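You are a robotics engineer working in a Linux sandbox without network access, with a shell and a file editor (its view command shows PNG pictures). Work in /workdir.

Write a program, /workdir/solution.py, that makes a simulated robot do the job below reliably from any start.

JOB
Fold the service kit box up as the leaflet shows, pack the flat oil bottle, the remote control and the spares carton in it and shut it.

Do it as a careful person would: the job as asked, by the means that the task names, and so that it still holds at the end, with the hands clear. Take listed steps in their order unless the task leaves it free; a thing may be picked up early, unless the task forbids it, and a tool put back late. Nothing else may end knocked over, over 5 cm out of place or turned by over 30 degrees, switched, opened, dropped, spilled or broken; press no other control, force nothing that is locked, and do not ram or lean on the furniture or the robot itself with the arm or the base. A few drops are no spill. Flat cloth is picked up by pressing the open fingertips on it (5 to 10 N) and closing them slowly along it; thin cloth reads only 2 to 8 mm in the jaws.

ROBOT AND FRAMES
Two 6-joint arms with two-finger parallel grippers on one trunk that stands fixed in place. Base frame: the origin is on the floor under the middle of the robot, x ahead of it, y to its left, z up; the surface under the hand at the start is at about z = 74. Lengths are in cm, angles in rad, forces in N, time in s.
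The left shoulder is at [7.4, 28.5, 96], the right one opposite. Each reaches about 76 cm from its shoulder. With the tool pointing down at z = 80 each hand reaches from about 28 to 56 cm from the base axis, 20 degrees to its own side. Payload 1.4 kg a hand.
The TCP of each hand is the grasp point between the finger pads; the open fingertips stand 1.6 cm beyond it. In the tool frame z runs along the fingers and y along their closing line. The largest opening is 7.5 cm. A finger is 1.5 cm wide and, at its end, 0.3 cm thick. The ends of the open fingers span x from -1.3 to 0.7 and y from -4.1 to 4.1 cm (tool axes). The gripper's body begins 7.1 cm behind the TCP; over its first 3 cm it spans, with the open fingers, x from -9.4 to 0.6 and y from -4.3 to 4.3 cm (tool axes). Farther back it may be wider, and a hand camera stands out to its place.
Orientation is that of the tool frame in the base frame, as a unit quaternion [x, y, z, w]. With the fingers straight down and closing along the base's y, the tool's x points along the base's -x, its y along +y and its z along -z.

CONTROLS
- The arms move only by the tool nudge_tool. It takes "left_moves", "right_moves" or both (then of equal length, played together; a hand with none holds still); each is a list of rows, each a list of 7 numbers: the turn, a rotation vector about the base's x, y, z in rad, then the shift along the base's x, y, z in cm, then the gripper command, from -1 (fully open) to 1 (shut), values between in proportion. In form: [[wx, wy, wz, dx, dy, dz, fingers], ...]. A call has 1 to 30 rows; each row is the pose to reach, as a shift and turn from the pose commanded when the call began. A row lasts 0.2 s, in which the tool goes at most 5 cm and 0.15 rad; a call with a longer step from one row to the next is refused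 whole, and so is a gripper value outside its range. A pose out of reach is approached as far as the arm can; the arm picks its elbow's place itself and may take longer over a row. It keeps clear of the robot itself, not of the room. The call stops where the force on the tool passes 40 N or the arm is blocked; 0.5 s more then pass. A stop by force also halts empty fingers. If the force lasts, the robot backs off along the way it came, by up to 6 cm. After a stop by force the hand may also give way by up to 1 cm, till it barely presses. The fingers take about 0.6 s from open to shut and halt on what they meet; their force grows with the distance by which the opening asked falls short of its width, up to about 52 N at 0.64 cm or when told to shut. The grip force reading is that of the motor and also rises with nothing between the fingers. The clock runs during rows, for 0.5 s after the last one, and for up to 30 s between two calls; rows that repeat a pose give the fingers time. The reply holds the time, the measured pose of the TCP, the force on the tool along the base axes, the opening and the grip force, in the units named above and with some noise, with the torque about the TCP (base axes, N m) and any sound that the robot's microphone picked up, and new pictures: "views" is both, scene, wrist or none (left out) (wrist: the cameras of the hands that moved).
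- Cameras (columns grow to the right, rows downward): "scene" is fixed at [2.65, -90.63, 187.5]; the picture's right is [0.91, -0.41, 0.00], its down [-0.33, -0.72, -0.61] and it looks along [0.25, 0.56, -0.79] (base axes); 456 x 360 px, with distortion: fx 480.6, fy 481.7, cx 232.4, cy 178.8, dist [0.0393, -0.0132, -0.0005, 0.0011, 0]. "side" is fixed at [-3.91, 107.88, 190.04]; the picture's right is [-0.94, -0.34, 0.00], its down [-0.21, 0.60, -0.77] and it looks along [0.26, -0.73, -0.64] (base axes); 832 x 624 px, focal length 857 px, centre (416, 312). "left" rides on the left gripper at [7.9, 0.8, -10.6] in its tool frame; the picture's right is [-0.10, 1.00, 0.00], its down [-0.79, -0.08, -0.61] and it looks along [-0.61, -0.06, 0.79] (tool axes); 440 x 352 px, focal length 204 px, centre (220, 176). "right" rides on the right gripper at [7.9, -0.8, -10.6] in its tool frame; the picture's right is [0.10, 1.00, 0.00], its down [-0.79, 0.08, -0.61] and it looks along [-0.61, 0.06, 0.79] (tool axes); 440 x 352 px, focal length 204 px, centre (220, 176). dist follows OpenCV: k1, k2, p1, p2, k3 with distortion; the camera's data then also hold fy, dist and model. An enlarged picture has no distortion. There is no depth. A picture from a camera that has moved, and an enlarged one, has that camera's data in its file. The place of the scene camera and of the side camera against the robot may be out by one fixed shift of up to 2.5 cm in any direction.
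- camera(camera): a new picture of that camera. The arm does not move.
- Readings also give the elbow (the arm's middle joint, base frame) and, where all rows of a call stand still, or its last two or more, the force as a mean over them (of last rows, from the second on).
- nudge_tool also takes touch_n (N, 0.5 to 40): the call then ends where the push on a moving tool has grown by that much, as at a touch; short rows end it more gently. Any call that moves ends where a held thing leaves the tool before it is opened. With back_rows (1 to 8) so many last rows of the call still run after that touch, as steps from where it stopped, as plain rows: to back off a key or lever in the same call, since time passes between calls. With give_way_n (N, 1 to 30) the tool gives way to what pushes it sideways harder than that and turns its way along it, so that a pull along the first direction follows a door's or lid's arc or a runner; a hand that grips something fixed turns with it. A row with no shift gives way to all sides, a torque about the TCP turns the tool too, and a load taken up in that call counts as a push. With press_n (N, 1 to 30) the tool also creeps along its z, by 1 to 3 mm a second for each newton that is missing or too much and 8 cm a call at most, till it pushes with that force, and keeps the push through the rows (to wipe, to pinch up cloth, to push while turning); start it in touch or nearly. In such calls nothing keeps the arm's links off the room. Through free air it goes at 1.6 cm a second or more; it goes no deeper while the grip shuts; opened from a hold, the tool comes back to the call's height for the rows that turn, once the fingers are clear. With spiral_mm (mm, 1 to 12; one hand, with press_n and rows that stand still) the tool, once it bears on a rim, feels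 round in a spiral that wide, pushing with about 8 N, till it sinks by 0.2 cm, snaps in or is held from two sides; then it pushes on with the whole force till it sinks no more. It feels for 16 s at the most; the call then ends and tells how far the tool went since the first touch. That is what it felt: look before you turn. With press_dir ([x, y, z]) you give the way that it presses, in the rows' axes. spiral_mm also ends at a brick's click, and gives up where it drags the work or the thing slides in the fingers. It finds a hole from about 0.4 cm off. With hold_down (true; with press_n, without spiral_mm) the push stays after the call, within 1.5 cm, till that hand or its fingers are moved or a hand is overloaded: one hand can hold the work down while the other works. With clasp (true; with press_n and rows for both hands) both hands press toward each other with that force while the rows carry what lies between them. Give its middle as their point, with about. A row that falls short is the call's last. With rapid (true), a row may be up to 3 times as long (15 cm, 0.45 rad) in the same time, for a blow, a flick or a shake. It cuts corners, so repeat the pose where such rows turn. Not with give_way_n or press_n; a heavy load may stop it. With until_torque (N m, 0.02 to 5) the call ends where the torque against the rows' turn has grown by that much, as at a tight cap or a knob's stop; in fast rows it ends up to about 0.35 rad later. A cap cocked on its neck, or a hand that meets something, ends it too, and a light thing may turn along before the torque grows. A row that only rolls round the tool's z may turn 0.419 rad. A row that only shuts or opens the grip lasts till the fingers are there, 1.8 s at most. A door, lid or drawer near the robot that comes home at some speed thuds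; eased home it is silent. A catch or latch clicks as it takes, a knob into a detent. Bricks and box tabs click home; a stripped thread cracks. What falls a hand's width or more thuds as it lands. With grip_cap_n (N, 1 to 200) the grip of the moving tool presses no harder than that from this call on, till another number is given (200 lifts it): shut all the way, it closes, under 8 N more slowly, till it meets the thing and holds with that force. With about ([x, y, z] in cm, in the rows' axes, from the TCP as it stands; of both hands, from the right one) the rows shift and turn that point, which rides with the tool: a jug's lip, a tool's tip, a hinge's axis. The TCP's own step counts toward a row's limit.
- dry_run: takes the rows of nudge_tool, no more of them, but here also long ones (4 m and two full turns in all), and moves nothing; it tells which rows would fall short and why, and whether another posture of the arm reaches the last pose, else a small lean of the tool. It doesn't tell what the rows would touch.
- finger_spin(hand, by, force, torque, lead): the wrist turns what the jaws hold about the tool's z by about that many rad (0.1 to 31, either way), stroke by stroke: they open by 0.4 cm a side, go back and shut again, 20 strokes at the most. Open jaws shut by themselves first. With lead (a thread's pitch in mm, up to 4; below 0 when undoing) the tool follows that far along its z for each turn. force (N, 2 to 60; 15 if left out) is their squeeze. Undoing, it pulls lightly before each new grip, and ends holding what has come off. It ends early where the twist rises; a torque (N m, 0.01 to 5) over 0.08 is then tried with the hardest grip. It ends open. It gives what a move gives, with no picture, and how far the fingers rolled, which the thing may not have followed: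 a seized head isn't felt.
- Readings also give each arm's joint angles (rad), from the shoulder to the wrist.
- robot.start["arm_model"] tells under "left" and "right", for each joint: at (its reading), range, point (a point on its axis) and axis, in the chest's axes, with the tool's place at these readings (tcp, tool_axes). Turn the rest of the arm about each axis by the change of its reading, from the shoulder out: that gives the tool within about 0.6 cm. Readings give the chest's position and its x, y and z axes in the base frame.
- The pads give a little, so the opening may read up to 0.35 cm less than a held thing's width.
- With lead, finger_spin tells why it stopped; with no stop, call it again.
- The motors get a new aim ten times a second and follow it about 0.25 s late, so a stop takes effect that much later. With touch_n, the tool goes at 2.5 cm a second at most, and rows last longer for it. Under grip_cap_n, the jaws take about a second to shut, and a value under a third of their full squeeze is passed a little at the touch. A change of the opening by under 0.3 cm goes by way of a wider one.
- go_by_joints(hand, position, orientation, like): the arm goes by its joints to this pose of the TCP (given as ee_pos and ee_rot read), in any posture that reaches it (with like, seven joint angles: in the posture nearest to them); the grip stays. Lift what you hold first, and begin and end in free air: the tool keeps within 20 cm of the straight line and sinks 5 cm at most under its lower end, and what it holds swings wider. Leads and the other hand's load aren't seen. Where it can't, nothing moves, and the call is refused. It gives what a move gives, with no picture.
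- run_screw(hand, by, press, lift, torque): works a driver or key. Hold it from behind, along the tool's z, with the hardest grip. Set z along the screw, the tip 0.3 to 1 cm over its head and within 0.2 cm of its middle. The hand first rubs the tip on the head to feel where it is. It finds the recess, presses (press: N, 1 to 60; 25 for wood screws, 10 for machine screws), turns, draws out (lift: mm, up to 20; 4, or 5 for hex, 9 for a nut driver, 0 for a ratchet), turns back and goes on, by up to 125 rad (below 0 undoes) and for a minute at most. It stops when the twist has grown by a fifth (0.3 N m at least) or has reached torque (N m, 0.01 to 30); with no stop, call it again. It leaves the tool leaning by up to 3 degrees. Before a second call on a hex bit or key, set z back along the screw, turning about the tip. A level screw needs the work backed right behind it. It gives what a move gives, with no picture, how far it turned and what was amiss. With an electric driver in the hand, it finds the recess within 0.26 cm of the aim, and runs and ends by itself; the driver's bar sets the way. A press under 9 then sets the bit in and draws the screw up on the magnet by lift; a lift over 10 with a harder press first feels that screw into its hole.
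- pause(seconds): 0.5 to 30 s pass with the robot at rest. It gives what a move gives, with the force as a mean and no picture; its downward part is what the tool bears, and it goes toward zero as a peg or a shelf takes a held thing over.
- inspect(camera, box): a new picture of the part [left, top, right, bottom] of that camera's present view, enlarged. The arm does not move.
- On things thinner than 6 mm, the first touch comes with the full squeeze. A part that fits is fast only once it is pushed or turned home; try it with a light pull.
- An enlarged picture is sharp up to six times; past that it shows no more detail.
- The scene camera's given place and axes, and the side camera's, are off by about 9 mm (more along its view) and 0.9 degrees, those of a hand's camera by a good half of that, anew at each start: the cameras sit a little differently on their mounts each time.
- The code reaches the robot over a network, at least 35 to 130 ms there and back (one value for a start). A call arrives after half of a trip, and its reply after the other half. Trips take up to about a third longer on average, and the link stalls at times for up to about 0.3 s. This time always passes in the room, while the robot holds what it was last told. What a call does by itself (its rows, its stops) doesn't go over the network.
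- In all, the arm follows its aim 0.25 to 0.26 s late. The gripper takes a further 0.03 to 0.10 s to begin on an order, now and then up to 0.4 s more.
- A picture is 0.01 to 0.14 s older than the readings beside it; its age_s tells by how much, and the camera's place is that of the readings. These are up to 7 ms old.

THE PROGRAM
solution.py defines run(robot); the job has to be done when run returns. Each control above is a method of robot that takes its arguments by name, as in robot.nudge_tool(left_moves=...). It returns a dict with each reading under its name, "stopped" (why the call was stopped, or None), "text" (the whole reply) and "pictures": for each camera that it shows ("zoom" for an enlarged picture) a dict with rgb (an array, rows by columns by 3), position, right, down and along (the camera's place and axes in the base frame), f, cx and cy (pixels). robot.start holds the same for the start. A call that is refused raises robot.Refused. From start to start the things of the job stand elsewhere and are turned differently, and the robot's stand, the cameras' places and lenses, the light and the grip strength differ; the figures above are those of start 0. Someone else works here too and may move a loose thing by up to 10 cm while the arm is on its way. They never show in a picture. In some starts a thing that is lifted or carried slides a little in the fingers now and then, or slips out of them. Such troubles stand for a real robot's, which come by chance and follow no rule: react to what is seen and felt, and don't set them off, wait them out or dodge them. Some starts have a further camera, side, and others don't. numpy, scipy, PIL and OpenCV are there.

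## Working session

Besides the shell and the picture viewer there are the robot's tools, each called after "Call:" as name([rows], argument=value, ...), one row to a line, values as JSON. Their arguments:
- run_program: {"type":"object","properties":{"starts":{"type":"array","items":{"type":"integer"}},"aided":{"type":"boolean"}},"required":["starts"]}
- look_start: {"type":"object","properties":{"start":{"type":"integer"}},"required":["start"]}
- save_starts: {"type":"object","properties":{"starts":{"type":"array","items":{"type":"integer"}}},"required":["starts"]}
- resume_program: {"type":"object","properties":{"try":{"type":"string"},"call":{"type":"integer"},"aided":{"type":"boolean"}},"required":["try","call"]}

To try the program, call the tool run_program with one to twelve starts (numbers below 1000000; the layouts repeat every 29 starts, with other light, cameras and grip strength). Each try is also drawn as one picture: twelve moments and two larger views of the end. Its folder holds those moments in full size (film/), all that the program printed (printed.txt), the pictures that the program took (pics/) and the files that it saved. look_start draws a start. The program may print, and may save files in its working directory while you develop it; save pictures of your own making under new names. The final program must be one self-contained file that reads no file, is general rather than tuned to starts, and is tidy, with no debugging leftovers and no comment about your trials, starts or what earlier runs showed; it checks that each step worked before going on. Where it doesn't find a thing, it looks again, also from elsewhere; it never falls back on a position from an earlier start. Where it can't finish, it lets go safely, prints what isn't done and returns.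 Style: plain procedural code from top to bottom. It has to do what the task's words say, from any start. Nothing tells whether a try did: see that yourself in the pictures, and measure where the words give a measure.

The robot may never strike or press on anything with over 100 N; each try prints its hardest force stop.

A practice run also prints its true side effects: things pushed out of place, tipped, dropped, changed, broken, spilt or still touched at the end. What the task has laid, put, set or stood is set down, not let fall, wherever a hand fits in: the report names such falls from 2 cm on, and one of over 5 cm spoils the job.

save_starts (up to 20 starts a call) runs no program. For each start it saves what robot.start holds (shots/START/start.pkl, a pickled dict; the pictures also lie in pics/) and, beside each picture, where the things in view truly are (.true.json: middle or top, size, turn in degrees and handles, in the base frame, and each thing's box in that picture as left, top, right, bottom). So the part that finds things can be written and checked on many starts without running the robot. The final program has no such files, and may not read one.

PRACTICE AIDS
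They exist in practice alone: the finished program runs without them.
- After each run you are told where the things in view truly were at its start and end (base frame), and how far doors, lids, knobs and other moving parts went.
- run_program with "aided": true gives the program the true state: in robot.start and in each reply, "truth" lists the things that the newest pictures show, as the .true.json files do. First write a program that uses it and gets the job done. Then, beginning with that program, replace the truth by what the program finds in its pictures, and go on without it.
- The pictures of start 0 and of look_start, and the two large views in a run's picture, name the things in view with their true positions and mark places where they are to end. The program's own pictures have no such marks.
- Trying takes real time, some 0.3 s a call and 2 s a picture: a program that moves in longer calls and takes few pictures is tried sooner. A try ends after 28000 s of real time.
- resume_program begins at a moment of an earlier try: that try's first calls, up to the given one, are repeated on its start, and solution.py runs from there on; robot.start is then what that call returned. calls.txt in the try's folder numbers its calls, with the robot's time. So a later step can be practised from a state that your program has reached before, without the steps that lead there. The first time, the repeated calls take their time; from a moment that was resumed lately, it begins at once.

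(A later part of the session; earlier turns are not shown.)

```bash
cd /workdir; cat dev/p2_see.py
```

```text
# ---------------------------------------------------------------- seeing

MAP_X, MAP_Y = np.arange(10, 90, 0.5), np.arange(-70, 62, 0.5)
FINGERTIP = vec(0.47, 3.9, 1.57)
# How far a hand's joint readings and its camera's mount may be out; and, from picture to picture,
# how far the joints wander and by how many pixels the blur makes the card grow.
ARM_DOUBT = vec(0.012, 0.02, 0.025, 0.04, 0.04, 0.04, 0.5, 0.25, 0.5, 0.007, 0.007, 0.005)
PLAY = vec(0.001, 0.0015, 0.002, 0.0025, 0.002, 0.0025, 0.3)


def start_estimates(start):
    S['est'] = {'box': np.zeros(3), 'table': vec(74), 'left': np.zeros(12), 'right': np.zeros(12),
                **{name: np.zeros(1) for name in CREASES}}
    S.update(mount={}, items={}, felt={}, dip={}, shifts=0, breaks=0, far=np.full(len(MAP_Y), 200.0))
    for hand in HANDS:
        R = Rotation.from_quat(start[hand + '_ee_rot']).as_matrix()
        pic = start['pictures'][hand]
        S['mount'][hand] = (R.T @ (vec(*pic['position']) - start[hand + '_ee_pos']),
                            R.T @ np.column_stack([pic['right'], pic['down'], pic['along']]))


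def mount(hand, est):
    at, axes = S['mount'][hand]
    return at + est[hand][6:9], turn(est[hand][9:]) @ axes


def camera_pose(view, est, play=None):
    hand, play = view['hand'], view['play'] if play is None else play
    p, R = chain(hand, view['q'] + est[hand][:6] + play[:6])[:2]
    at, axes = mount(hand, est)
    return p + R @ at, R @ axes


def project(view, pose, points):
    local = (points - pose[0]) @ pose[1]
    return view['f'] * local[..., :2] / np.maximum(local[..., 2:], 0.5) + view['centre']


def sample(image, pixels, order=1, **args):
    return map_coordinates(image, [pixels[..., 1], pixels[..., 0]], order=order, **args)


def fill(image, pixels, value):
    cv2.fillPoly(image, [np.int32(np.clip(pixels, -9000, 9000) * 16)], value, cv2.LINE_8, 4)


def ramp(value, low, high):
    """-1 at low and beyond it, 1 at high and beyond it."""
    return np.clip(2 * (value - low) / (high - low) - 1, -1, 1)


def take_view(hand, pic):
    """A hand's picture with what is needed to place its camera. Light, warmth (red over blue) and green are
    logarithms; they are 0 for a grey, as the gripper is, that is as bright as the blue mat."""
    view = {'hand': hand, 'q': link_angles(hand), 'play': np.zeros(7), 'rgb': pic['rgb'], 'f': pic['f'],
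            'centre': vec(pic['cx'], pic['cy']) - 0.5}
    rgb = cv2.GaussianBlur(pic['rgb'].astype(np.float32), (0, 0), 0.6) + 2
    rgb /= rgb[290:330, 150:290].mean((0, 1))
    red, green, blue = np.log(rgb).transpose(2, 0, 1)
    view.update(warm=red - blue, green=green - (red + blue) / 2, light=(red + green + blue) / 3)
    mat = (np.abs(view['warm'] + 0.25) < 0.12) & (np.abs(view['green'] - 0.02) < 0.07) & (view['light'] > 0.55)
    view['light'] -= np.median(view['light'][mat]) if mat.sum() > 500 else np.percentile(view['light'][:262], 70)
    view['brown'] = (rgb[..., 0] - rgb[..., 2]) / np.exp(np.median(np.log(rgb[..., 1]) - view['light']))
    fingers, half = np.zeros(mat.shape, np.uint8), S['reply'][hand + '_grip_width'] / 2
    fingers[262:] = 1
    slices = [[(x, y, TIP - h) for x in (0.6, -0.5 - 0.87 * h) for y in (half, half + thick)]
              for h, thick in ((0, 0.25), (2, 0.55), (4.5, 1.5), (7, 2.2), (9, 2.3))]
    for a, b, sign in [(a, b, sign) for a, b in zip(slices, slices[1:]) for sign in (1, -1)]:
        pixels = project(view, mount(hand, S['est']), np.array(a + b) * (1, sign, 1))
        fill(fingers, cv2.convexHull(np.float32(pixels))[:, 0], 1)
    view['clear'] = 1 - cv2.dilate(fingers, None, iterations=3)
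    return view


def climb(score, x, steps, halvings):
    """Go uphill from x, one unknown at a time, in ever smaller steps."""
    best = score(x)
    for size in 0.5 ** np.arange(halvings + 1):
        for _ in range(8):
            before = best
            for step in np.r_[np.diag(steps), -np.diag(steps)] * size:
                value = score(x + step)
                if value > best:
                    best, x = value, x + step
            if best == before:
                break
    return best, x


def paint(view, pose, frames):
    """A picture of the box's model, three times enlarged, in which each panel shows its number plus one;
    and for each such number how bright the panel should be: 1 if it faces up, -1 if it stands."""
    image = np.zeros([3 * n for n in view['warm'].shape], np.uint8)
    corners = [outline @ R.T + t for outline, (R, t) in zip(OUTLINES, frames)]
    for k in np.argsort([c[:, 2].mean() for c in corners]):
        fill(image, 3 * project(view, pose, corners[k]) + 1, int(k) + 1)
    return image, ramp(vec(0, *[R[2, 2] * np.sign(R[:, 2] @ (pose[0] - t)) for R, t in frames]), 0.3, 0.9)


def cover(views, est):
    """How well the model covers the card in the pictures, and is bright and dark where that is."""
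    frames, total = list(panel_frames(est).values()), 0
    for view in views:
        if 'card' not in view:
            card = ramp(view['warm'], 0.1, 0.33) * view['clear'] * ((view['light'] > -1) | (view['warm'] > 0.2))
            view['card'] = np.dstack([card, (card > 0) * ramp(view['light'], -0.65, -0.3)])[::2, ::2].reshape(-1, 2)
        image, bright = paint(view, camera_pose(view, est), frames)
        image = image[1::6, 1::6].ravel()
        card, light = view['card'][image > 0].T
        total += card.sum() + 0.3 * light @ bright[image[image > 0]]
    return total


def edge_frames(est):
    frames = list(panel_frames(est).values())
    return frames, np.array([f[0] for f in frames])[EDGE_PANEL], np.array([f[1] for f in frames])[EDGE_PANEL]


def match_edges(view, est, play, reach):
    """For the outline points that should show, against the bench or against card in another light, the place nearby
    where the picture has such an edge. Returns their numbers, places on the blank, pixels, the edges' normals and
    whether they are against the bench; and how many points find their edge on the spot, less those that don't."""
    pose = camera_pose(view, est, play)
    frames, R, t = edge_frames(est)
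    image, bright = paint(view, pose, frames)
    seen_at = lambda points: project(view, pose, np.einsum('nij,nj->ni', R, points) + t)
    at = seen_at(EDGE_POINT)
    along = seen_at(EDGE_POINT + 0.1 * cross(Z, EDGE_OUT)) - at
    normal = np.c_[-along[:, 1], along[:, 0]] / (np.linalg.norm(along, axis=1)[:, None] + 1e-9)
    normal *= np.sign(((seen_at(EDGE_POINT + 0.1 * EDGE_OUT) - at) * normal).sum(1))[:, None]
    within, beyond = (sample(image, 3 * (at + d * normal) + 1, 0) for d in (-1, 1.5))
    contrast = bright[EDGE_PANEL + 1] - bright[beyond]
    k = np.flatnonzero((within == EDGE_PANEL + 1) & ((beyond == 0) | (np.abs(contrast) > 1)) & (sample(view['clear'], at, 0) > 0))
    # A cut face that is in sight is dark: it belongs to a dark panel's picture, but only half to a bright one's.
    sight = np.einsum('nji,nj->ni', R, pose[0] - t) - EDGE_POINT
    face = np.where((sight * EDGE_OUT).sum(1) > 0, np.where(bright[EDGE_PANEL + 1] > 0, 0, -1), 1) * np.sign(sight[:, 2])
    points = EDGE_POINT + np.outer(face, Z) * CARD / 2
    outer, normal, offsets = beyond[k] == 0, normal[k], np.arange(-reach - 1, reach + 1.01, 0.25)
    line = seen_at(points)[k, None] + normal[:, None] * offsets[:, None]
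    values = np.where(outer[:, None], sample(view['brown'], line, mode='nearest'),
                      0.6 * np.sign(contrast[k, None]) * np.exp(sample(view['light'], line, mode='nearest')))
    drop = (values[:, :-8] - values[:, 8:]) * sample(view['clear'], line, 0)[:, 4:-4]
    best = drop.argmax(1)
    good = (drop.max(1) > 0.08) & (best > 0) & (best < drop.shape[1] - 1)
    votes = good * np.exp(-0.35 * (offsets[best + 4] - outer * play[6]) ** 2) - np.where(outer, 0.4, 0.15)
    return (k[good], points[k[good]], line[good, best[good] + 4], normal[good], outer[good]), votes


def adjust(views, doubt, reaches, play_doubt, extra=None):
    """Fit the estimates named in doubt (name: standard deviations), and each view's play, to the edges in the views.
    Returns for each view the share of the outline points that agree."""
    prior, names = S['est'], list(doubt)
    scale = np.concatenate([doubt[n] for n in names] + [play_doubt] * len(views))
    cuts = np.cumsum([len(doubt[n]) for n in names])

    def unpack(x):
        parts = np.split(x * scale, cuts)
        return {**prior, **{n: prior[n] + d for n, d in zip(names, parts)}}, parts[-1].reshape(-1, 7)

    def errors(x, only=None):
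        est, plays = unpack(x)
        _, R, t = edge_frames(est)
        out = []
        for i, (view, play, (k, points, pixels, normal, outer)) in enumerate(zip(views, plays, matches)):
            if only in (None, i):
                seen = project(view, camera_pose(view, est, play), np.einsum('nij,nj->ni', R[k], points) + t[k])
            out.append(((seen - pixels) * normal).sum(1) + outer * play[6] if only in (None, i) else now[i])
        return out + [extra(est) if extra else np.zeros(0)]

    x = np.r_[np.zeros(cuts[-1]), np.concatenate([view['play'] / play_doubt for view in views])]
    for reach in reaches:
        est, plays = unpack(x)
        matches, votes = zip(*[match_edges(view, est, play, reach) for view, play in zip(views, plays)])
        now = errors(x)
        e = np.concatenate(now)
        J = np.column_stack([np.concatenate(errors(x + 1e-3 * d, (k - cuts[-1]) // 7 if k >= cuts[-1] else None)) - e
                             for k, d in enumerate(np.eye(len(x)))]) / 1e-3
        noise, edge, dx = max(0.5, reach / 5), np.arange(len(e)) < len(e) - len(now[-1]), np.zeros(len(x))
        for _ in range(6):
            weight = np.where(edge, 0.2 / (noise ** 2 + (e + J @ dx) ** 2), 1)
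            dx = -np.linalg.solve(J.T @ (J * weight[:, None]) + np.eye(len(x)), J.T @ (weight * e) + x)
        x = x + dx
    S['est'], plays = unpack(x)
    for view, play in zip(views, plays):
        view['play'] = play
    return np.array([(v > 0).sum() / (len(v) + 10) for v in votes])


def find_fingertips(hand, views):
    """Pixels of the two open fingertips, from pictures with different things behind them."""
    grey = np.median([v['rgb'].astype(np.float32).mean(2) for v in views], 0)
    found = []
    for sign in (-1, 1):
        u, v = np.int32(project(views[0], S['mount'][hand], FINGERTIP * vec(1, sign, 1)))
        patch = cv2.resize(grey[v - 16:v + 24, u - 20:u + 20], None, fx=5, fy=5, interpolation=cv2.INTER_CUBIC)
        dark = (patch < (np.percentile(patch[-40:], 15) + np.median(patch[:60])) / 2).astype(np.uint8)
        labels = cv2.connectedComponents(cv2.morphologyEx(dark, cv2.MORPH_OPEN, np.ones((7, 7))))[1]
        rows, cols = np.nonzero(labels == np.bincount(labels[-1][labels[-1] > 0], minlength=2).argmax())
        top = rows.min()
        found.append(vec(u - 20 + (cols[rows < top + 8].mean() - 2) / 5, v - 16 + (top - 2.5) / 5))
    return np.array(found)


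def calibrate(views):
    """Joint offsets, camera mounts and the blank's place from pictures of the flat blank."""
    tips = {h: find_fingertips(h, [v for v in views if v['hand'] == h]) for h in HANDS}

    def tip_errors(est):
        both = np.array([FINGERTIP * vec(1, -1, 1), FINGERTIP])
        return np.concatenate([(project(views[0], mount(h, est), both) - tips[h]).ravel() / 0.4 for h in HANDS])

    doubt = {'box': vec(2.5, 2.5, 0.07), 'table': vec(0.3), 'left': ARM_DOUBT, 'right': ARM_DOUBT}
    return adjust(views, doubt, (36, 28, 22, 16, 12, 8, 5, 3, 2), PLAY, tip_errors)


# The panels that a step bends together, and angles (degrees) at which it may have left them.
OUTCOMES = {name: ([name], [[a] for a in range(0, 111, 5)]) for name in CREASES}
OUTCOMES['front'] = (['front', 'top', 'inner'], [(0, 0, 0), (0, 10, 0), (0, 20, 0), (20, 10, 0), (32, 12, 3), (42, 12, 5), (52, 33, 70),
                                                 (50, 33, 25), (55, 45, 40), (75, 60, 50), (90, 79, 100)])
OUTCOMES['lid'] = (['back', 'lid', 'flap'], [(*pair, flap) for flap in (45, 65, 87) for pair in
                                             ((0, 0), (12, 0), (24, 0), (40, 0), (50, 20), (52, 42), (65, 60), (80, 75), (89, 92))])
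OUTCOMES[None] = ([], [])


def track(views, name):
    """Bring the box's place and its creases' angles up to date; name is the panel that was last worked on.
    Returns for each view the share of the outline that is where it should be."""
    worked, outcomes = OUTCOMES[name]
    if name in ('side+', 'side-') and angle('ear' + name[-1]) < 30:
        worked = [name, 'ear' + name[-1], 'rear' + name[-1]]
        outcomes = [(a, ear, ear) for a in range(0, 101, 5) for ear in (0, -14, -30) if a > 50 or not ear]
    now = vec(*map(angle, worked))
    doubt = {n: vec(DEG * (5 if angle(n) > 3 or 'ear' in n and angle('side' + n[-1]) > 30 else 0.3)) for n in CREASES}
    doubt['box'] = vec(0.6, 0.6, 0.03)

    def score(angles):
        est = with_angles(dict(zip(worked, angles)))
        return cover(views, est) + 4 * sum(match_edges(view, est, view['play'], 2)[1].sum() for view in views)

    for size, reaches in ((3, (9, 6, 4, 3)), (0.75, (6, 4, 3, 2))):
        box = climb(lambda box: cover(views, {**S['est'], 'box': box}), S['est']['box'], size * vec(1, 1, 0.05), 3)[1]
        S['est'] = {**S['est'], 'box': box}
        adjust(views, {'box': doubt['box']}, reaches, 2 * PLAY)
        if worked:
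            first = max([now] + [vec(*outcome) for outcome in outcomes], key=score)
            steps = vec(*[4 if n in ('top', 'lid') else 8 for n in worked])
            now = climb(lambda angles: score(angles) - 3 * (((angles - first) / steps) ** 2).sum(), first, steps, 1)[1]
            expect(dict(zip(worked, now)))
    return adjust(views, {**doubt, **{n: vec(DEG * (2 if n == 'top' else 6)) for n in worked}}, (4, 3, 2.5, 2), 2 * PLAY)


def from_above(view, image, height=0.0):
    """A picture laid out over the map of the bench, at a height above it; 0 where nothing is seen."""
    cells = np.stack(np.meshgrid(MAP_X, MAP_Y, S['est']['table'] + height, indexing='ij'), -1)[:, :, 0]
    return sample(np.float32(image * view['clear']), project(view, camera_pose(view, S['est']), cells))


def peak(values):
    i, j = np.unravel_index(values.argmax(), values.shape)
    return vec(MAP_X[i], MAP_Y[j])


def find_blank(views):
    """The flat blank's place: the largest patch of card, turned the way in which the outline fits it best."""
    card = sum(from_above(view, ramp(view['warm'], 0.22, 0.36)) for view in views)
    middle, start, found = peak(cv2.GaussianBlur(card, (0, 0), 14)), S['est'], []
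    place = lambda x: {**start, 'box': np.r_[x[:2] - 6 * turn(Z, x[2])[:2, 1], x[2]]}
    for half in (0, np.pi):
        score = lambda x: cover(views, place(x))
        x = max((np.r_[middle, half + a] for a in np.arange(-1.5, 1.6, 0.25)), key=score)
        S['est'] = place(climb(score, x, vec(4, 4, 0.12), 2)[1])
        agree = adjust([dict(view) for view in views], {'box': vec(2, 2, 0.05), 'left': ARM_DOUBT, 'right': ARM_DOUBT},
                       (20, 15, 11, 8, 5, 3, 2), PLAY)
        found.append((agree.mean(), S['est']))
    agree, est = max(found, key=lambda f: f[0])
    S['est'] = est if agree > 0.45 else start
    return agree > 0.45


def first_along_x(cells):
    """For each y of the map the least x whose cell is set."""
    return np.where(cells.any(0), MAP_X[cells.argmax(0)], 200.0)


def map_bench(views):
    """Where the bench begins, how far the leaflet stands at each y, and where the bench is bare."""
    def share(test):
        return sum(from_above(v, test(v['warm'], v['green'], v['light'])) for v in views) / np.maximum(seen, 0.5)

    seen = sum(from_above(view, 1) for view in views)
    blue = share(lambda warm, green, light: (np.abs(warm + 0.25) < 0.13) & (np.abs(green - 0.02) < 0.08) & (light > -0.7))
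    green = share(lambda warm, green, light: (np.abs(warm + 0.15) < 0.15) & (np.abs(green - 0.19) < 0.1) & (light > -0.9))
    brown = share(lambda warm, green, light: (np.abs(warm - 0.35) < 0.2) & (np.abs(green - 0.05) < 0.08) & (light > -0.5))
    white = share(lambda warm, green, light: (np.abs(warm - 0.02) < 0.12) & (np.abs(green) < 0.08) & (light > -0.3))
    front = first_along_x(cv2.erode(np.uint8(blue + green > 0.45), None, iterations=2) > 0) - 1
    front = front[(np.abs(MAP_Y) < 45) & (front < front.min() + 6)]
    S['edge'] = np.percentile(front, 35)
    leaflet = (white > 0.55) & (cv2.blur(white, (25, 25), anchor=(12, 0)) > 0.45) & (MAP_X[:, None] > S['edge'] + 15)
    far = first_along_x(leaflet)
    far[green[np.minimum(np.searchsorted(MAP_X, far), len(MAP_X)) - 6, np.arange(len(far))] > 0.5] = 200
    S['far'] = minimum_filter(median_filter(np.where(np.abs(MAP_Y) < 45, far, 200), 13), 13)
    S['free'] = (blue + green + brown > 0.6) & (MAP_X[:, None] > S['edge'] + 1) & (MAP_X[:, None] < S['far'] - 2)


# name: width, length, height, the length of its plain body, how far from that body's middle it has a green patch
# (below 0: a red one), and its place in the box
ITEMS = {'oil bottle': (3.8, 10.7, 2.0, 7.5, 1.6, (-5.9, 0)),
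         'remote control': (3.6, 9.6, 1.7, 9.6, -3.1, (5.9, 0)),
         'spares carton': (4.4, 6.6, 2.0, 6.6, 0, (0, 3))}


def colour_of(name, view):
    """1 where a picture has the colour of a thing (white, black or blue), and -1 where it hasn't."""
    warm, green, light = view['warm'], view['green'], view['light']
    tests = {'oil bottle': [ramp(np.abs(warm - 0.02), 0.21, 0.11), ramp(light, -0.75, -0.4), ramp(green, 0.16, 0.08)],
             'remote control': [ramp(light, -0.25, -0.65), ramp(warm, 0.35, 0.15), ramp(warm, -0.6, -0.35)],
             'spares carton': [ramp(warm, -0.33, -0.6)]}
    return np.min(tests[name], 0) * view['clear']


def find_item(name, views, near=None, least=0.4):
    """A thing's pose (x, y, turn) from the view that shows it best; None if it fits less well than asked."""
    width, length, height, body, mark, _ = ITEMS[name]
    grid = np.stack(np.meshgrid(*[np.arange(-8, 8.1, 0.25)] * 2, [0], indexing='ij'), -1)[:, :, 0]

    def stencil(points, slant=np.zeros(3)):
        """Weights that sum to 0.5 over the body, seen at a slant, and to -0.5 over a band round it."""
        out = np.min([(np.abs(points + share * slant)[..., :2] - (width / 2, body / 2)).max(-1) for share in (-0.5, 0, 0.5)], 0)
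        weights = np.tanh(-out / 0.5) * (out < 1.8)
        return weights / 2 / np.where(weights > 0, weights[weights > 0].sum(), -weights[weights < 0].sum())

    def read(image, pose, points, z):
        return sample(image, project(view, camera, points @ turn(Z, pose[2]).T + vec(*pose[:2], S['est']['table'][0] + z)))

    allowed = (MAP_X[:, None] > S['edge']) & (MAP_X[:, None] < S['far'] + 3)
    if near is not None:
        allowed &= np.hypot(MAP_X[:, None] - near[0], MAP_Y - near[1]) < 14
    turns, best = np.arange(0, np.pi, np.pi / 12), (least, None)
    for view in views:
        colour, camera = colour_of(name, view), camera_pose(view, S['est'])
        flat = from_above(view, colour, height / 2)
        fits = np.max([cv2.filter2D(flat, -1, stencil(grid[::2, ::2] @ turn(Z, a))) for a in turns], 0) * allowed
        while fits.max() > 0.75 * least:
            x, y = peak(fits)
            fits *= np.hypot(MAP_X[:, None] - x, MAP_Y - y) > 6
            sight = vec(x, y, S['est']['table'][0]) - camera[0]
            score = lambda pose: (stencil(grid, height * sight @ turn(Z, pose[2]) / sight[2]) * read(colour, pose, grid, height / 2)).sum()
            fit, pose = climb(score, max((vec(x, y, a) for a in turns), key=score), vec(0.4, 0.4, 0.1), 3)
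            ends = [np.sign(mark) * read(view['green'], pose, grid[30:35, 30:35] + way * mark * Y, height).mean() for way in (1, -1)]
            fit *= np.interp(min(np.ptp(ends), max(ends)), (0.02, 0.07), (0.4, 1)) if mark else 1
            fit *= 0.7 - 0.3 * unit(sight)[2]
            pose[:2] += np.sign(ends[0] - ends[1]) * (length - body) / 2 * turn(Z, pose[2])[:2, 1]
            best = max(best, (fit, pose), key=lambda f: f[0])
    return best[1]
```

```bash
cd /workdir; cat dev/p3_setup.py
```

```text
# ---------------------------------------------------------------- getting about

def by_joints(hand, goal, via=5, start=None):
    """Goals along the joint-space line from the present goal."""
    start = start or S['goal'][hand]
    ends = [solve_arm(hand, g['p'] - TIP * g['R'][:, 2], g['R'])[0] for g in (start, {**start, **goal})]
    way = []
    for share in np.linspace(0, 1, via + 1)[1:]:
        p, R = chain(hand, ends[0] + share * (ends[1] - ends[0]))[:2]
        way.append({**goal, 'p': p + TIP * R[:, 2], 'R': R})
    return way


def outward(hand, p):
    """Level direction from the shoulder to a point."""
    return unit((p - SHOULDER[hand]) * vec(1, 1, 0))


def natural(hand, p, lean=0.0, roll=0.0, swing=0.0):
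    """Fingers down at p, leaning away from the shoulder and to its left, rolled about their axis."""
    out = outward(hand, p)
    left = cross(Z, out)
    return turn(left, -lean) @ turn(out, swing) @ tool_axes(-Z, left) @ turn(Z, roll)


def rest(hand):
    p = SHOULDER[hand] + vec(24, 2 if hand == 'left' else -2, -2)
    return {'p': p, 'R': natural(hand, p), 'f': np.zeros(3)}


def room(hand, goal):
    return solve_arm(hand, goal['p'] - TIP * goal['R'][:, 2], goal['R'])[1]


def viewpoint(hand, target, roll, swing, height):
    """A goal from which the hand's camera has the target a little above the fingertips in its picture."""
    best = None
    for lean in np.arange(-0.3, 0.71, 0.1):
        p = target + height * Z
        for _ in range(3):
            R = natural(hand, p, lean, roll, swing)
            eye, sight = R @ vec(7.9, 0, -12.2), R @ vec(-0.45, 0, 0.89)
            p = target + sight * (height + eye[2]) / sight[2] - eye
        goal = {'p': p, 'R': R, 'w': OPEN}
        score = min(room(hand, goal), 0.2) * 5 - abs(lean) * 0.3
        if best is None or score > best[0]:
            best = score, goal
    return best[1]


def survey():
    """Both hands look at the flat blank from several postures."""
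    views = []
    for hand in HANDS:
        move(step=4, **{OTHER[hand]: by_joints(OTHER[hand], rest(OTHER[hand]))})
        for roll, swing, height, y in ((0, 0, 18, 7), (1.2, 0.25, 11, 2), (0.2, -0.35, 9, 10), (-1.2, -0.1, 14, 7), (-0.4, 0.35, 9, 0)):
            goal = viewpoint(hand, on_box(0, y), roll, swing, height)
            if room(hand, goal) > 0.03:
                reply = move(step=4, views='wrist', **{hand: by_joints(hand, goal)})
                views.append(take_view(hand, reply['pictures'][hand]))
    agree = calibrate(views)
    for hand in HANDS:
        S['goal'][hand]['p'], S['goal'][hand]['R'] = hand_pose(hand)
    return agree


# Corners of the gripper's body and of the camera, and balls round them, from the fingertips in tool axes.
HULL = np.array([(x, y, z) for x in (-9.4, 0.6) for y in (-4.3, 4.3) for z in (-8.7, -14)]
                + [(x, y, z) for x in (6, 10) for y in (-3, 3) for z in (-11.5, -15)])
BODY = np.array([(-2, 2, -10.5, 3), (-2, -2, -10.5, 3), (-7, 2, -10.5, 3), (-7, -2, -10.5, 3), (-4.8, 0, -14, 5.8),
                 (3, 0, -13, 1.5), (8.3, 0, -12.7, 2.5)])
FINGER = np.array([(0, 0.1, -0.3, 0.5), (-0.3, 0.2, -1.5, 0.8), (-1.3, 0.2, -1.8, 0.6), (-0.3, 0.3, -3, 0.8), (-1.4, 0.3, -3, 0.7),
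                   (-2.5, 0.3, -3.2, 0.7), (-0.6, 0.7, -5, 1.1), (-2.3, 0.7, -5, 1), (-3.9, 0.7, -5, 1), (-1, 1.2, -7, 1.5),
                   (-3.5, 1.2, -7, 1.5), (-5.7, 1.2, -7, 1.5), (-7.9, 1.2, -7.3, 1.4)])
FOREARM = (6.8, 6, 6, 8, 10.3, 10.8)


def arm_balls(hand, goal, commanded=False):
    """Middles and radii of balls that hold the arm at a goal, or at the command that gives the goal's force.
    The robot keeps its arms apart by their commands, so the forearm counts at both."""
    q = joints_of(hand, goal)
    poses = chain(hand, q), chain(hand, q + torques(hand, q, goal) / STIFF)
    p, R = poses[commanded][:2]
    arm = [point for _, _, at, _ in poses for point in (at[4], *np.linspace(at[3], at[2], 5))]
    finger = FINGER + vec(0, goal['w'] / 2, 0, 0)
    tool = np.vstack([BODY, finger, finger * vec(1, -1, 1, 1)])
    return np.vstack([p + (tool[:, :3] + TIP * Z) @ R.T, arm]), np.r_[tool[:, 3], FOREARM, FOREARM]


def card_balls(*changes):
    """Small balls all over those parts of the card that stand up, now and with the given angles changed."""
    points = [np.full((1, 3), 999.0)]
    for change in ({},) + changes:
        for name, (R, t) in panel_frames(with_angles(change)).items():
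            low, high = np.min(PANELS[name][3], 0), np.max(PANELS[name][3], 0)
            grid = np.meshgrid(*[np.linspace(a, b, int(b - a) + 2) for a, b in zip(low, high)], [0])
            points.append(np.reshape(grid, (3, -1)).T @ R.T + t)
    points = np.vstack(points)
    points = points[points[:, 2] > S['est']['table'][0] + 1.5]
    return points, np.full(len(points), 0.3)


def gap(a, b):
    return (cdist(a[0], b[0]) - a[1][:, None] - b[1]).min()


def away_from(balls, point):
    """The balls apart from those level with a point or below it that lie close by."""
    keep = (np.linalg.norm(balls[0] - point, axis=1) > 6) | (balls[0][:, 2] > point[2] + 0.3)
    return balls[0][keep], balls[1][keep]


def swept(hand, goals):
    balls = [arm_balls(hand, goal) for goal in goals] + [arm_balls(hand, goal, True) for goal in goals if np.any(goal['f'])]
    return tuple(map(np.concatenate, zip(*balls)))


def margin(hand, goal):
    """Room to the joint limits, the bench, the leaflet and the robot's own stand; above 0 the goal can be used."""
    q, left = solve_arm(hand, goal['p'] - TIP * goal['R'][:, 2], goal['R'])
    if left < 0.03:
        return left - 0.03
    p, _, at, _ = chain(hand, q)
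    if np.any(goal['f']):
        aim = q + torques(hand, q, goal) / STIFF
        left = min(left, (aim - LOW).min(), (HIGH - aim).min(), (11.8 - np.linalg.norm(chain(hand, aim)[0] - p)) / 10)
    hull = goal['p'] + HULL @ goal['R'].T
    points, radius = np.vstack([hull, at[3:5]]), np.r_[np.full(len(hull), 1.5), 4.3, 4.3]
    stand = np.maximum.reduce([points[:, 0] - 16.3, points[:, 2] - 90.5, np.abs(points[:, 1]) - 42]) - radius
    heights = hull[:, 2] - S['est']['table'][0]
    leaflet = np.interp(hull[:, 1], MAP_Y, S['far']) + 0.35 * heights - hull[:, 0] - 1.5
    return min(left - 0.03, stand.min() / 20, (heights.min() - 1) / 20, leaflet.min() / 10)


def ranked(hand, way, options, cost):
    """The options whose way(hand, *option) the hand can follow, as (merit, option, goals), best first."""
    found = []
    for option in itertools.product(*options):
        goals, least = way(hand, *option), 0.2
        for goal in goals:
            least = min(least, margin(hand, goal))
            if least < 0:
                break
        else:
            found.append((least - cost(hand, *option), option, goals))
    return sorted(found, key=lambda f: -f[0])


def choose(way, options, cost, hands=HANDS, gap_needed=0):
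    """The hand and the options that suit a way best and keep its body off the card."""
    card = card_balls()
    found = [(*f, hand) for hand in hands for f in ranked(hand, way, options, cost)]
    for _, option, goals, hand in sorted(found, key=lambda f: -f[0]):
        if all(gap(arm_balls(hand, goal), away_from(card, goal['p'])) > gap_needed for goal in goals):
            return hand, option
    raise OutOfReach('no hand can reach the work')


def aim(tip, R, w=0.0, finger=0, f=(0, 0, 0)):
    """The goal that puts one fingertip (1 or -1; 0 for their middle) at tip."""
    return {'p': tip - finger * w / 2 * R[:, 1], 'R': R, 'w': w, 'e': finger * w / 2, 'f': vec(*f)}


def above(hand, goal, height):
    """A goal raised, and leant outward as far as the arm needs for that."""
    p = goal['p'] + height * Z
    tries = [{**goal, 'p': p, 'R': turn(cross(outward(hand, p), Z), lean) @ goal['R'], 'f': np.zeros(3)}
             for lean in np.arange(0, 0.5, 0.06)]
    return next((g for g in tries if room(hand, g) > 0.04), tries[0])


def choose_pair(way, options, cost, spots, force, *changes):
    """A hand and options for the work, and the goal with which the other hand holds the card down meanwhile.
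    spots lists (price, point) where it may do so."""
    def holding(hand, spot, lean, roll, swing):
        return [aim(spots[spot][1], natural(hand, spots[spot][1], lean, roll, swing), f=-share * force * Z)]

    best, card = (-np.inf, None), card_balls(*changes)
    spots = [spot for spot in spots if spot[1][0] > S['edge'] + 2]
    ways = {hand: ranked(hand, way, options, cost)[:40] for hand in HANDS}
    for share, hand in itertools.product((1, 0.82), HANDS):
        works = ways[hand] if share == 1 or best[1] is None else []
        holds = works and ranked(OTHER[hand], holding,
                                 (range(len(spots)), (-0.15, 0.05, 0.25, 0.45, 0.7), np.arange(-1.6, 1.7, 0.8), (-0.5, -0.25, 0, 0.25, 0.5)),
                                 lambda hand, spot, lean, roll, swing: spots[spot][0] + 0.4 * (lean ** 2 + swing ** 2))
        holds = [(h[0], h[2][0], arm_balls(OTHER[hand], h[2][0])) for h in holds]
        holds = [h for h in holds if gap(h[2], away_from(card, h[1]['p'])) > 1]
        for merit, option, goals in works:
            busy = swept(hand, goals + [above(hand, goals[0], 7), above(hand, goals[-1], 7)])
            for worth, hold, still in holds:
                if merit + worth <= best[0]:
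                    break
                free = gap(busy, still)
                if free > 1.5 and merit + worth + min(free - 4, 0) / 20 > best[0]:
                    best = merit + worth + min(free - 4, 0) / 20, (hand, option, hold); S['_free'] = free
    if best[1] is None:
        raise OutOfReach('the two hands cannot reach the work together')
    return best[1]


def joints_of(hand, goal):
    return solve_arm(hand, goal['p'] - TIP * goal['R'][:, 2], goal['R'])[0]


def route(hand, now, goal, other):
    """The best of a few ways through free air, and how clear it keeps of the other arm's balls."""
    a, b, home = joints_of(hand, now), joints_of(hand, goal), joints_of(hand, rest(hand))
    floor = min(now['p'][2], goal['p'][2]) - 1
    mix = lambda q, r, joints: np.where(np.isin(np.arange(6), joints), r, q)
    best = None
    for stops in ([], [mix(a, b, [5])], [mix(b, a, [5])], [mix(home, a, [5]), mix(home, b, [5])],
                  [mix(a, home, [1, 2, 3]), mix(b, home, [1, 2, 3])], [mix(a, home, [0]), mix(b, home, [0])]):
        way = []
        for q, r in zip([a] + stops, stops + [b]):
            for share in np.linspace(0, 1, 2 + int(np.abs((r - q) * vec(7, 7, 6, 4, 4, 3)).max()))[1:]:
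                p, R = chain(hand, q + share * (r - q))[:2]
                way.append(above(hand, {**goal, 'p': p + TIP * R[:, 2], 'R': R}, max(floor - (p + TIP * R[:, 2])[2], 0)))
        way[-1] = goal
        clear = gap(swept(hand, way), other) - 9 * (min(margin(hand, g) for g in way) < -0.03)
        if best is None or clear > best[0] + 0.1:
            best = clear, way
        if clear > 1.5:
            break
    return best


def over_card(hand, way):
    """The goals, raised where the card stands high near them."""
    card, raised = card_balls()[0], []
    for goal in way:
        top = card[np.linalg.norm(card[:, :2] - goal['p'][:2], axis=1) < 9, 2].max(initial=0)
        raised.append(above(hand, goal, max(top + 2.2 - goal['p'][2], 0)))
    return raised


def fly(ways, views=None):
    """Lead the hands along their ways through free air, and over whatever card stands up."""
    ways = {hand: over_card(hand, [S['goal'][hand]] + way) + way[-1:] for hand, way in ways.items()}
    for hand, way in ways.items():
        ways[hand] = [b for a, b in zip([S['goal'][hand]] + way, way) if np.linalg.norm(a['R'] - b['R']) + np.linalg.norm(a['p'] - b['p']) > 0.05] or way[-1:]
    reply = move(step=4.5, views=views, **ways)
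    for hand, way in ways.items():
        if 'held thing' in (reply['stopped'] or '') and S.get('carrying'):
            raise Trouble('what the %s hand held has slipped out' % hand)
        if reply['stopped'] or np.linalg.norm(miss(hand)) > 1.5:
            say('fly', hand, miss(hand))
            resume_from_readings(hand)
            reply = move(views=views, **{hand: [above(hand, S['goal'][hand], 2), way[-1]]})
            if reply['stopped'] or np.linalg.norm(miss(hand)) > 1.5:
                resume_from_readings(hand)
                raise Trouble('the %s hand did not get through' % hand)
    return reply


def travel(hand, goal, views=None):
    """Through free air to a goal, clear of the other arm."""
    now = {**S['goal'][hand], 'f': np.zeros(3)}
    clear, way = route(hand, now, {**now, **goal}, arm_balls(OTHER[hand], S['goal'][OTHER[hand]]))
    if clear < 0: say('route', hand, clear)
    return fly({hand: way}, views)


def withdraw():
    """The hands go back to their resting places together, keeping their rolls.
    After a stop or a move that fell short, a command is known only roughly, so it is set anew there."""
    ways = {}
    for hand in HANDS:
        p, R = chain(hand, np.r_[joints_of(hand, rest(hand))[:5], joints_of(hand, S['goal'][hand])[5]])[:2]
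        if np.linalg.norm(p + TIP * R[:, 2] - S['goal'][hand]['p']) > 1:
            ways[hand] = by_joints(hand, {'p': p + TIP * R[:, 2], 'R': R, 'f': np.zeros(3)})
    if ways:
        fly(ways)
    for hand in HANDS:
        off = S['want'][hand] + S['trim'][hand] - read_joints(hand, S['reply'])
        if S['astray'].pop(hand, False) or np.abs(off[:4]).max() > 0.02:
            p, R = S['cmd'][hand]
            call('go_by_joints', hand=hand, position=p.tolist(), orientation=Rotation.from_matrix(R).as_quat().tolist(),
                 like=list(S['reply'][hand + '_joint angles']))
            S['trim'][hand] = np.zeros(6)


def back_off(hand, length):
    """Let the force go and draw the hand back along its fingers."""
    goal = S['goal'][hand]
    move(**{hand: [{'f': np.zeros(3)}, above(hand, {**goal, 'p': goal['p'] - length * goal['R'][:, 2]}, 0)]})


def release():
    """After a mishap: stop pushing, set down what is held, let go and lift both hands."""
    for hand in HANDS:
        p, R = hand_pose(hand)
        width = S['reply'][hand + '_grip_width']
        move(**{hand: {'p': p, 'R': R, 'f': np.zeros(3)}})
        if S.get('carrying') == hand and width > 1.5:
            move(step=1, touch_n=8, **{hand: above(hand, S['goal'][hand], S['est']['table'][0] + 0.5 - p[2])})
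        move(still=2, grip_cap_n=200, **{hand: {'w': min(width + 1.5, OPEN) if width > 0.1 else 0}})
    S['carrying'] = None
    for hand in sorted(HANDS, key=lambda hand: -S['goal'][hand]['p'][2]):
        low = S['est']['table'][0] + 13 - S['goal'][hand]['p'][2]
        if low > 0:
            move(**{hand: above(hand, S['goal'][hand], low)})


def fingertip(hand):
    """Where the fingertip that does the work is."""
    p, R = hand_pose(hand)
    return p + S['goal'][hand]['e'] * R[:, 1]


def working_tip(goal):
    return goal['p'] + goal['e'] * goal['R'][:, 1]


def lacking(hand):
    """How far the working fingertip is short of its goal, and the force that would make that up in free air."""
    goal = S['goal'][hand]
    short = working_tip(goal) - fingertip(hand)
    lever = np.column_stack([torques(hand, S['want'][hand], {**goal, 'f': d}) for d in np.eye(3)])
    return short, np.linalg.solve(100 * lever.T @ (lever / STIFF[:, None]), short)


def capped(v, most):
    return v * min(1, most / (np.linalg.norm(v) + 1e-9))


def push(hand, goals, most=14, gain=0.6, patience=0):
    """Along the goals one by one, adding to their forces what the fingertip turns out to need.
    With patience it pushes on harder where it sticks, so many times at most, and leaves out goals that it has passed."""
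    more, goals, watchful = np.zeros(3), list(goals), patience > 0
    while goals:
        goal = goals.pop(0)
        if move(step=0.7, views=V, **{hand: {**goal, 'f': capped(goal['f'] + more, most)}})['stopped']:
            raise Trouble('the %s hand was stopped while pushing' % hand)
        short, force = lacking(hand)
        trace(hand)
        if np.linalg.norm(short) > 3.8:
            move(**{hand: {'f': np.zeros(3)}})
            raise Trouble('the %s hand lost its touch' % hand)
        more = S['goal'][hand]['f'] - goal['f'] + gain * force
        if patience and short @ unit(goal['f']) > 0.45:
            goals, more, patience = [goal] + goals, more + 0.7 * unit(goal['f']), patience - 1
        while watchful and len(goals) > 2 and (working_tip(goals[0]) - fingertip(hand)) @ goals[0]['f'] < 0:
            goals.pop(0)


def take_hold(hand, hold):
    travel(hand, above(hand, hold, 7))
    move(still=2, **{hand: [above(hand, hold, 0.5), above(hand, hold, 0.2), hold]})
    if np.linalg.norm(miss(hand)) > 1.6:
        raise Trouble('the %s hand did not come down on the card' % hand)


def let_go(hand):
    move(**{hand: [{'f': np.zeros(3)}, above(hand, S['goal'][hand], 7)]})


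def spots_at(xs, ys, best=(0, 0), price=0.01):
    """Places on the card to hold it down at, dearer the farther they lie from the best one."""
    return [(price * np.hypot(x - best[0], y - best[1]), on_box(x, y, CARD)) for x in xs for y in ys]


# ---------------------------------------------------------------- looking

LOOKOUTS = ((26, 22, 0.1, 0), (36, 24, 0.25, 0))
MORE_LOOKOUTS = ((24, 40, 0.2, 0.6), (38, 34, 0.5, 0.3), (36, 13, 0.3, 0), (44, 18, 0.55, 0))


def wrist_views(reply):
    return [take_view(hand, pic) for hand, pic in reply['pictures'].items() if hand in HANDS]


def look_around(stations):
    """Both hands look over the bench from stations (x, y to the hand's own side, lean, turn outward)."""
    views = []
    for x, y, lean, swing in stations:
        ways = {}
        for hand, sign in zip(HANDS, (1, -1)):
            R = turn(Z, sign * swing) @ turn(Y, -lean) @ tool_axes(-Z, Y)
            ways[hand] = by_joints(hand, {'p': vec(x, sign * y, S['est']['table'][0] + 27), 'R': R, 'w': 0.0})
        views += wrist_views(fly(ways, 'wrist'))
    return views


def look_along():
    """The hands look along the box from its two ends."""
    ways = {}
    for end, y in ((-1, -18), (1, 32)):
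        def way(hand, back, lean):
            R = tool_axes(box_dir(0, -0.3 * end, -1) + lean * X, box_dir(end, 0))
            return over_card(hand, [{'p': on_box(0, y, 22) - back * X, 'R': R, 'w': 0.0, 'f': np.zeros(3)}])

        hand = 'left' if box_dir(0, end)[1] > 0 else 'right'
        found = ranked(hand, way, ((0, 5, 10, 15), (0, 0.25, 0.5)), lambda hand, back, lean: 0.05 * back + lean)
        if found:
            ways[hand] = by_joints(hand, found[0][2][0])
    return wrist_views(fly(ways, 'wrist')) if ways else look_around(LOOKOUTS)


def observe(name=None):
    """Look at the box until the estimates agree with what is seen, if need be from farther off."""
    lost = False
    for _ in range(4):
        before = S['est']
        withdraw()
        S['views'] = look_around(LOOKOUTS) if lost else look_along()
        lost = track(S['views'], name).max() < 0.3
        if lost:
            S['est'] = before
        elif np.linalg.norm(S['est']['box'][:2] - before['box'][:2]) < 4:
            return
    raise Trouble('the box is not to be made out')


def attempt(step, *args):
    """Do a step; after a mishap let go. Where it was out of reach, the work place shifts."""
    try:
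        step(*args)
        return True
    except Trouble as why:
        print('Trying again, because %s.' % why)
        say('TROUBLE', why)
        S['shifts'] += isinstance(why, OutOfReach)
        release()
        return False


def until(done, name, step, *args, tries=5, insist=True):
    """Do a step, look at what came of it, and go on till it has worked. name is the panel that it bends."""
    while not done() and tries:
        tries -= 1
        attempt(step, *args)
        if not attempt(observe, name):
            observe(name)
    if insist and not done():
        raise GivenUp('%s did not work' % ' '.join([step.__name__.replace('_', ' ')] + [a for a in args if isinstance(a, str)]))
```

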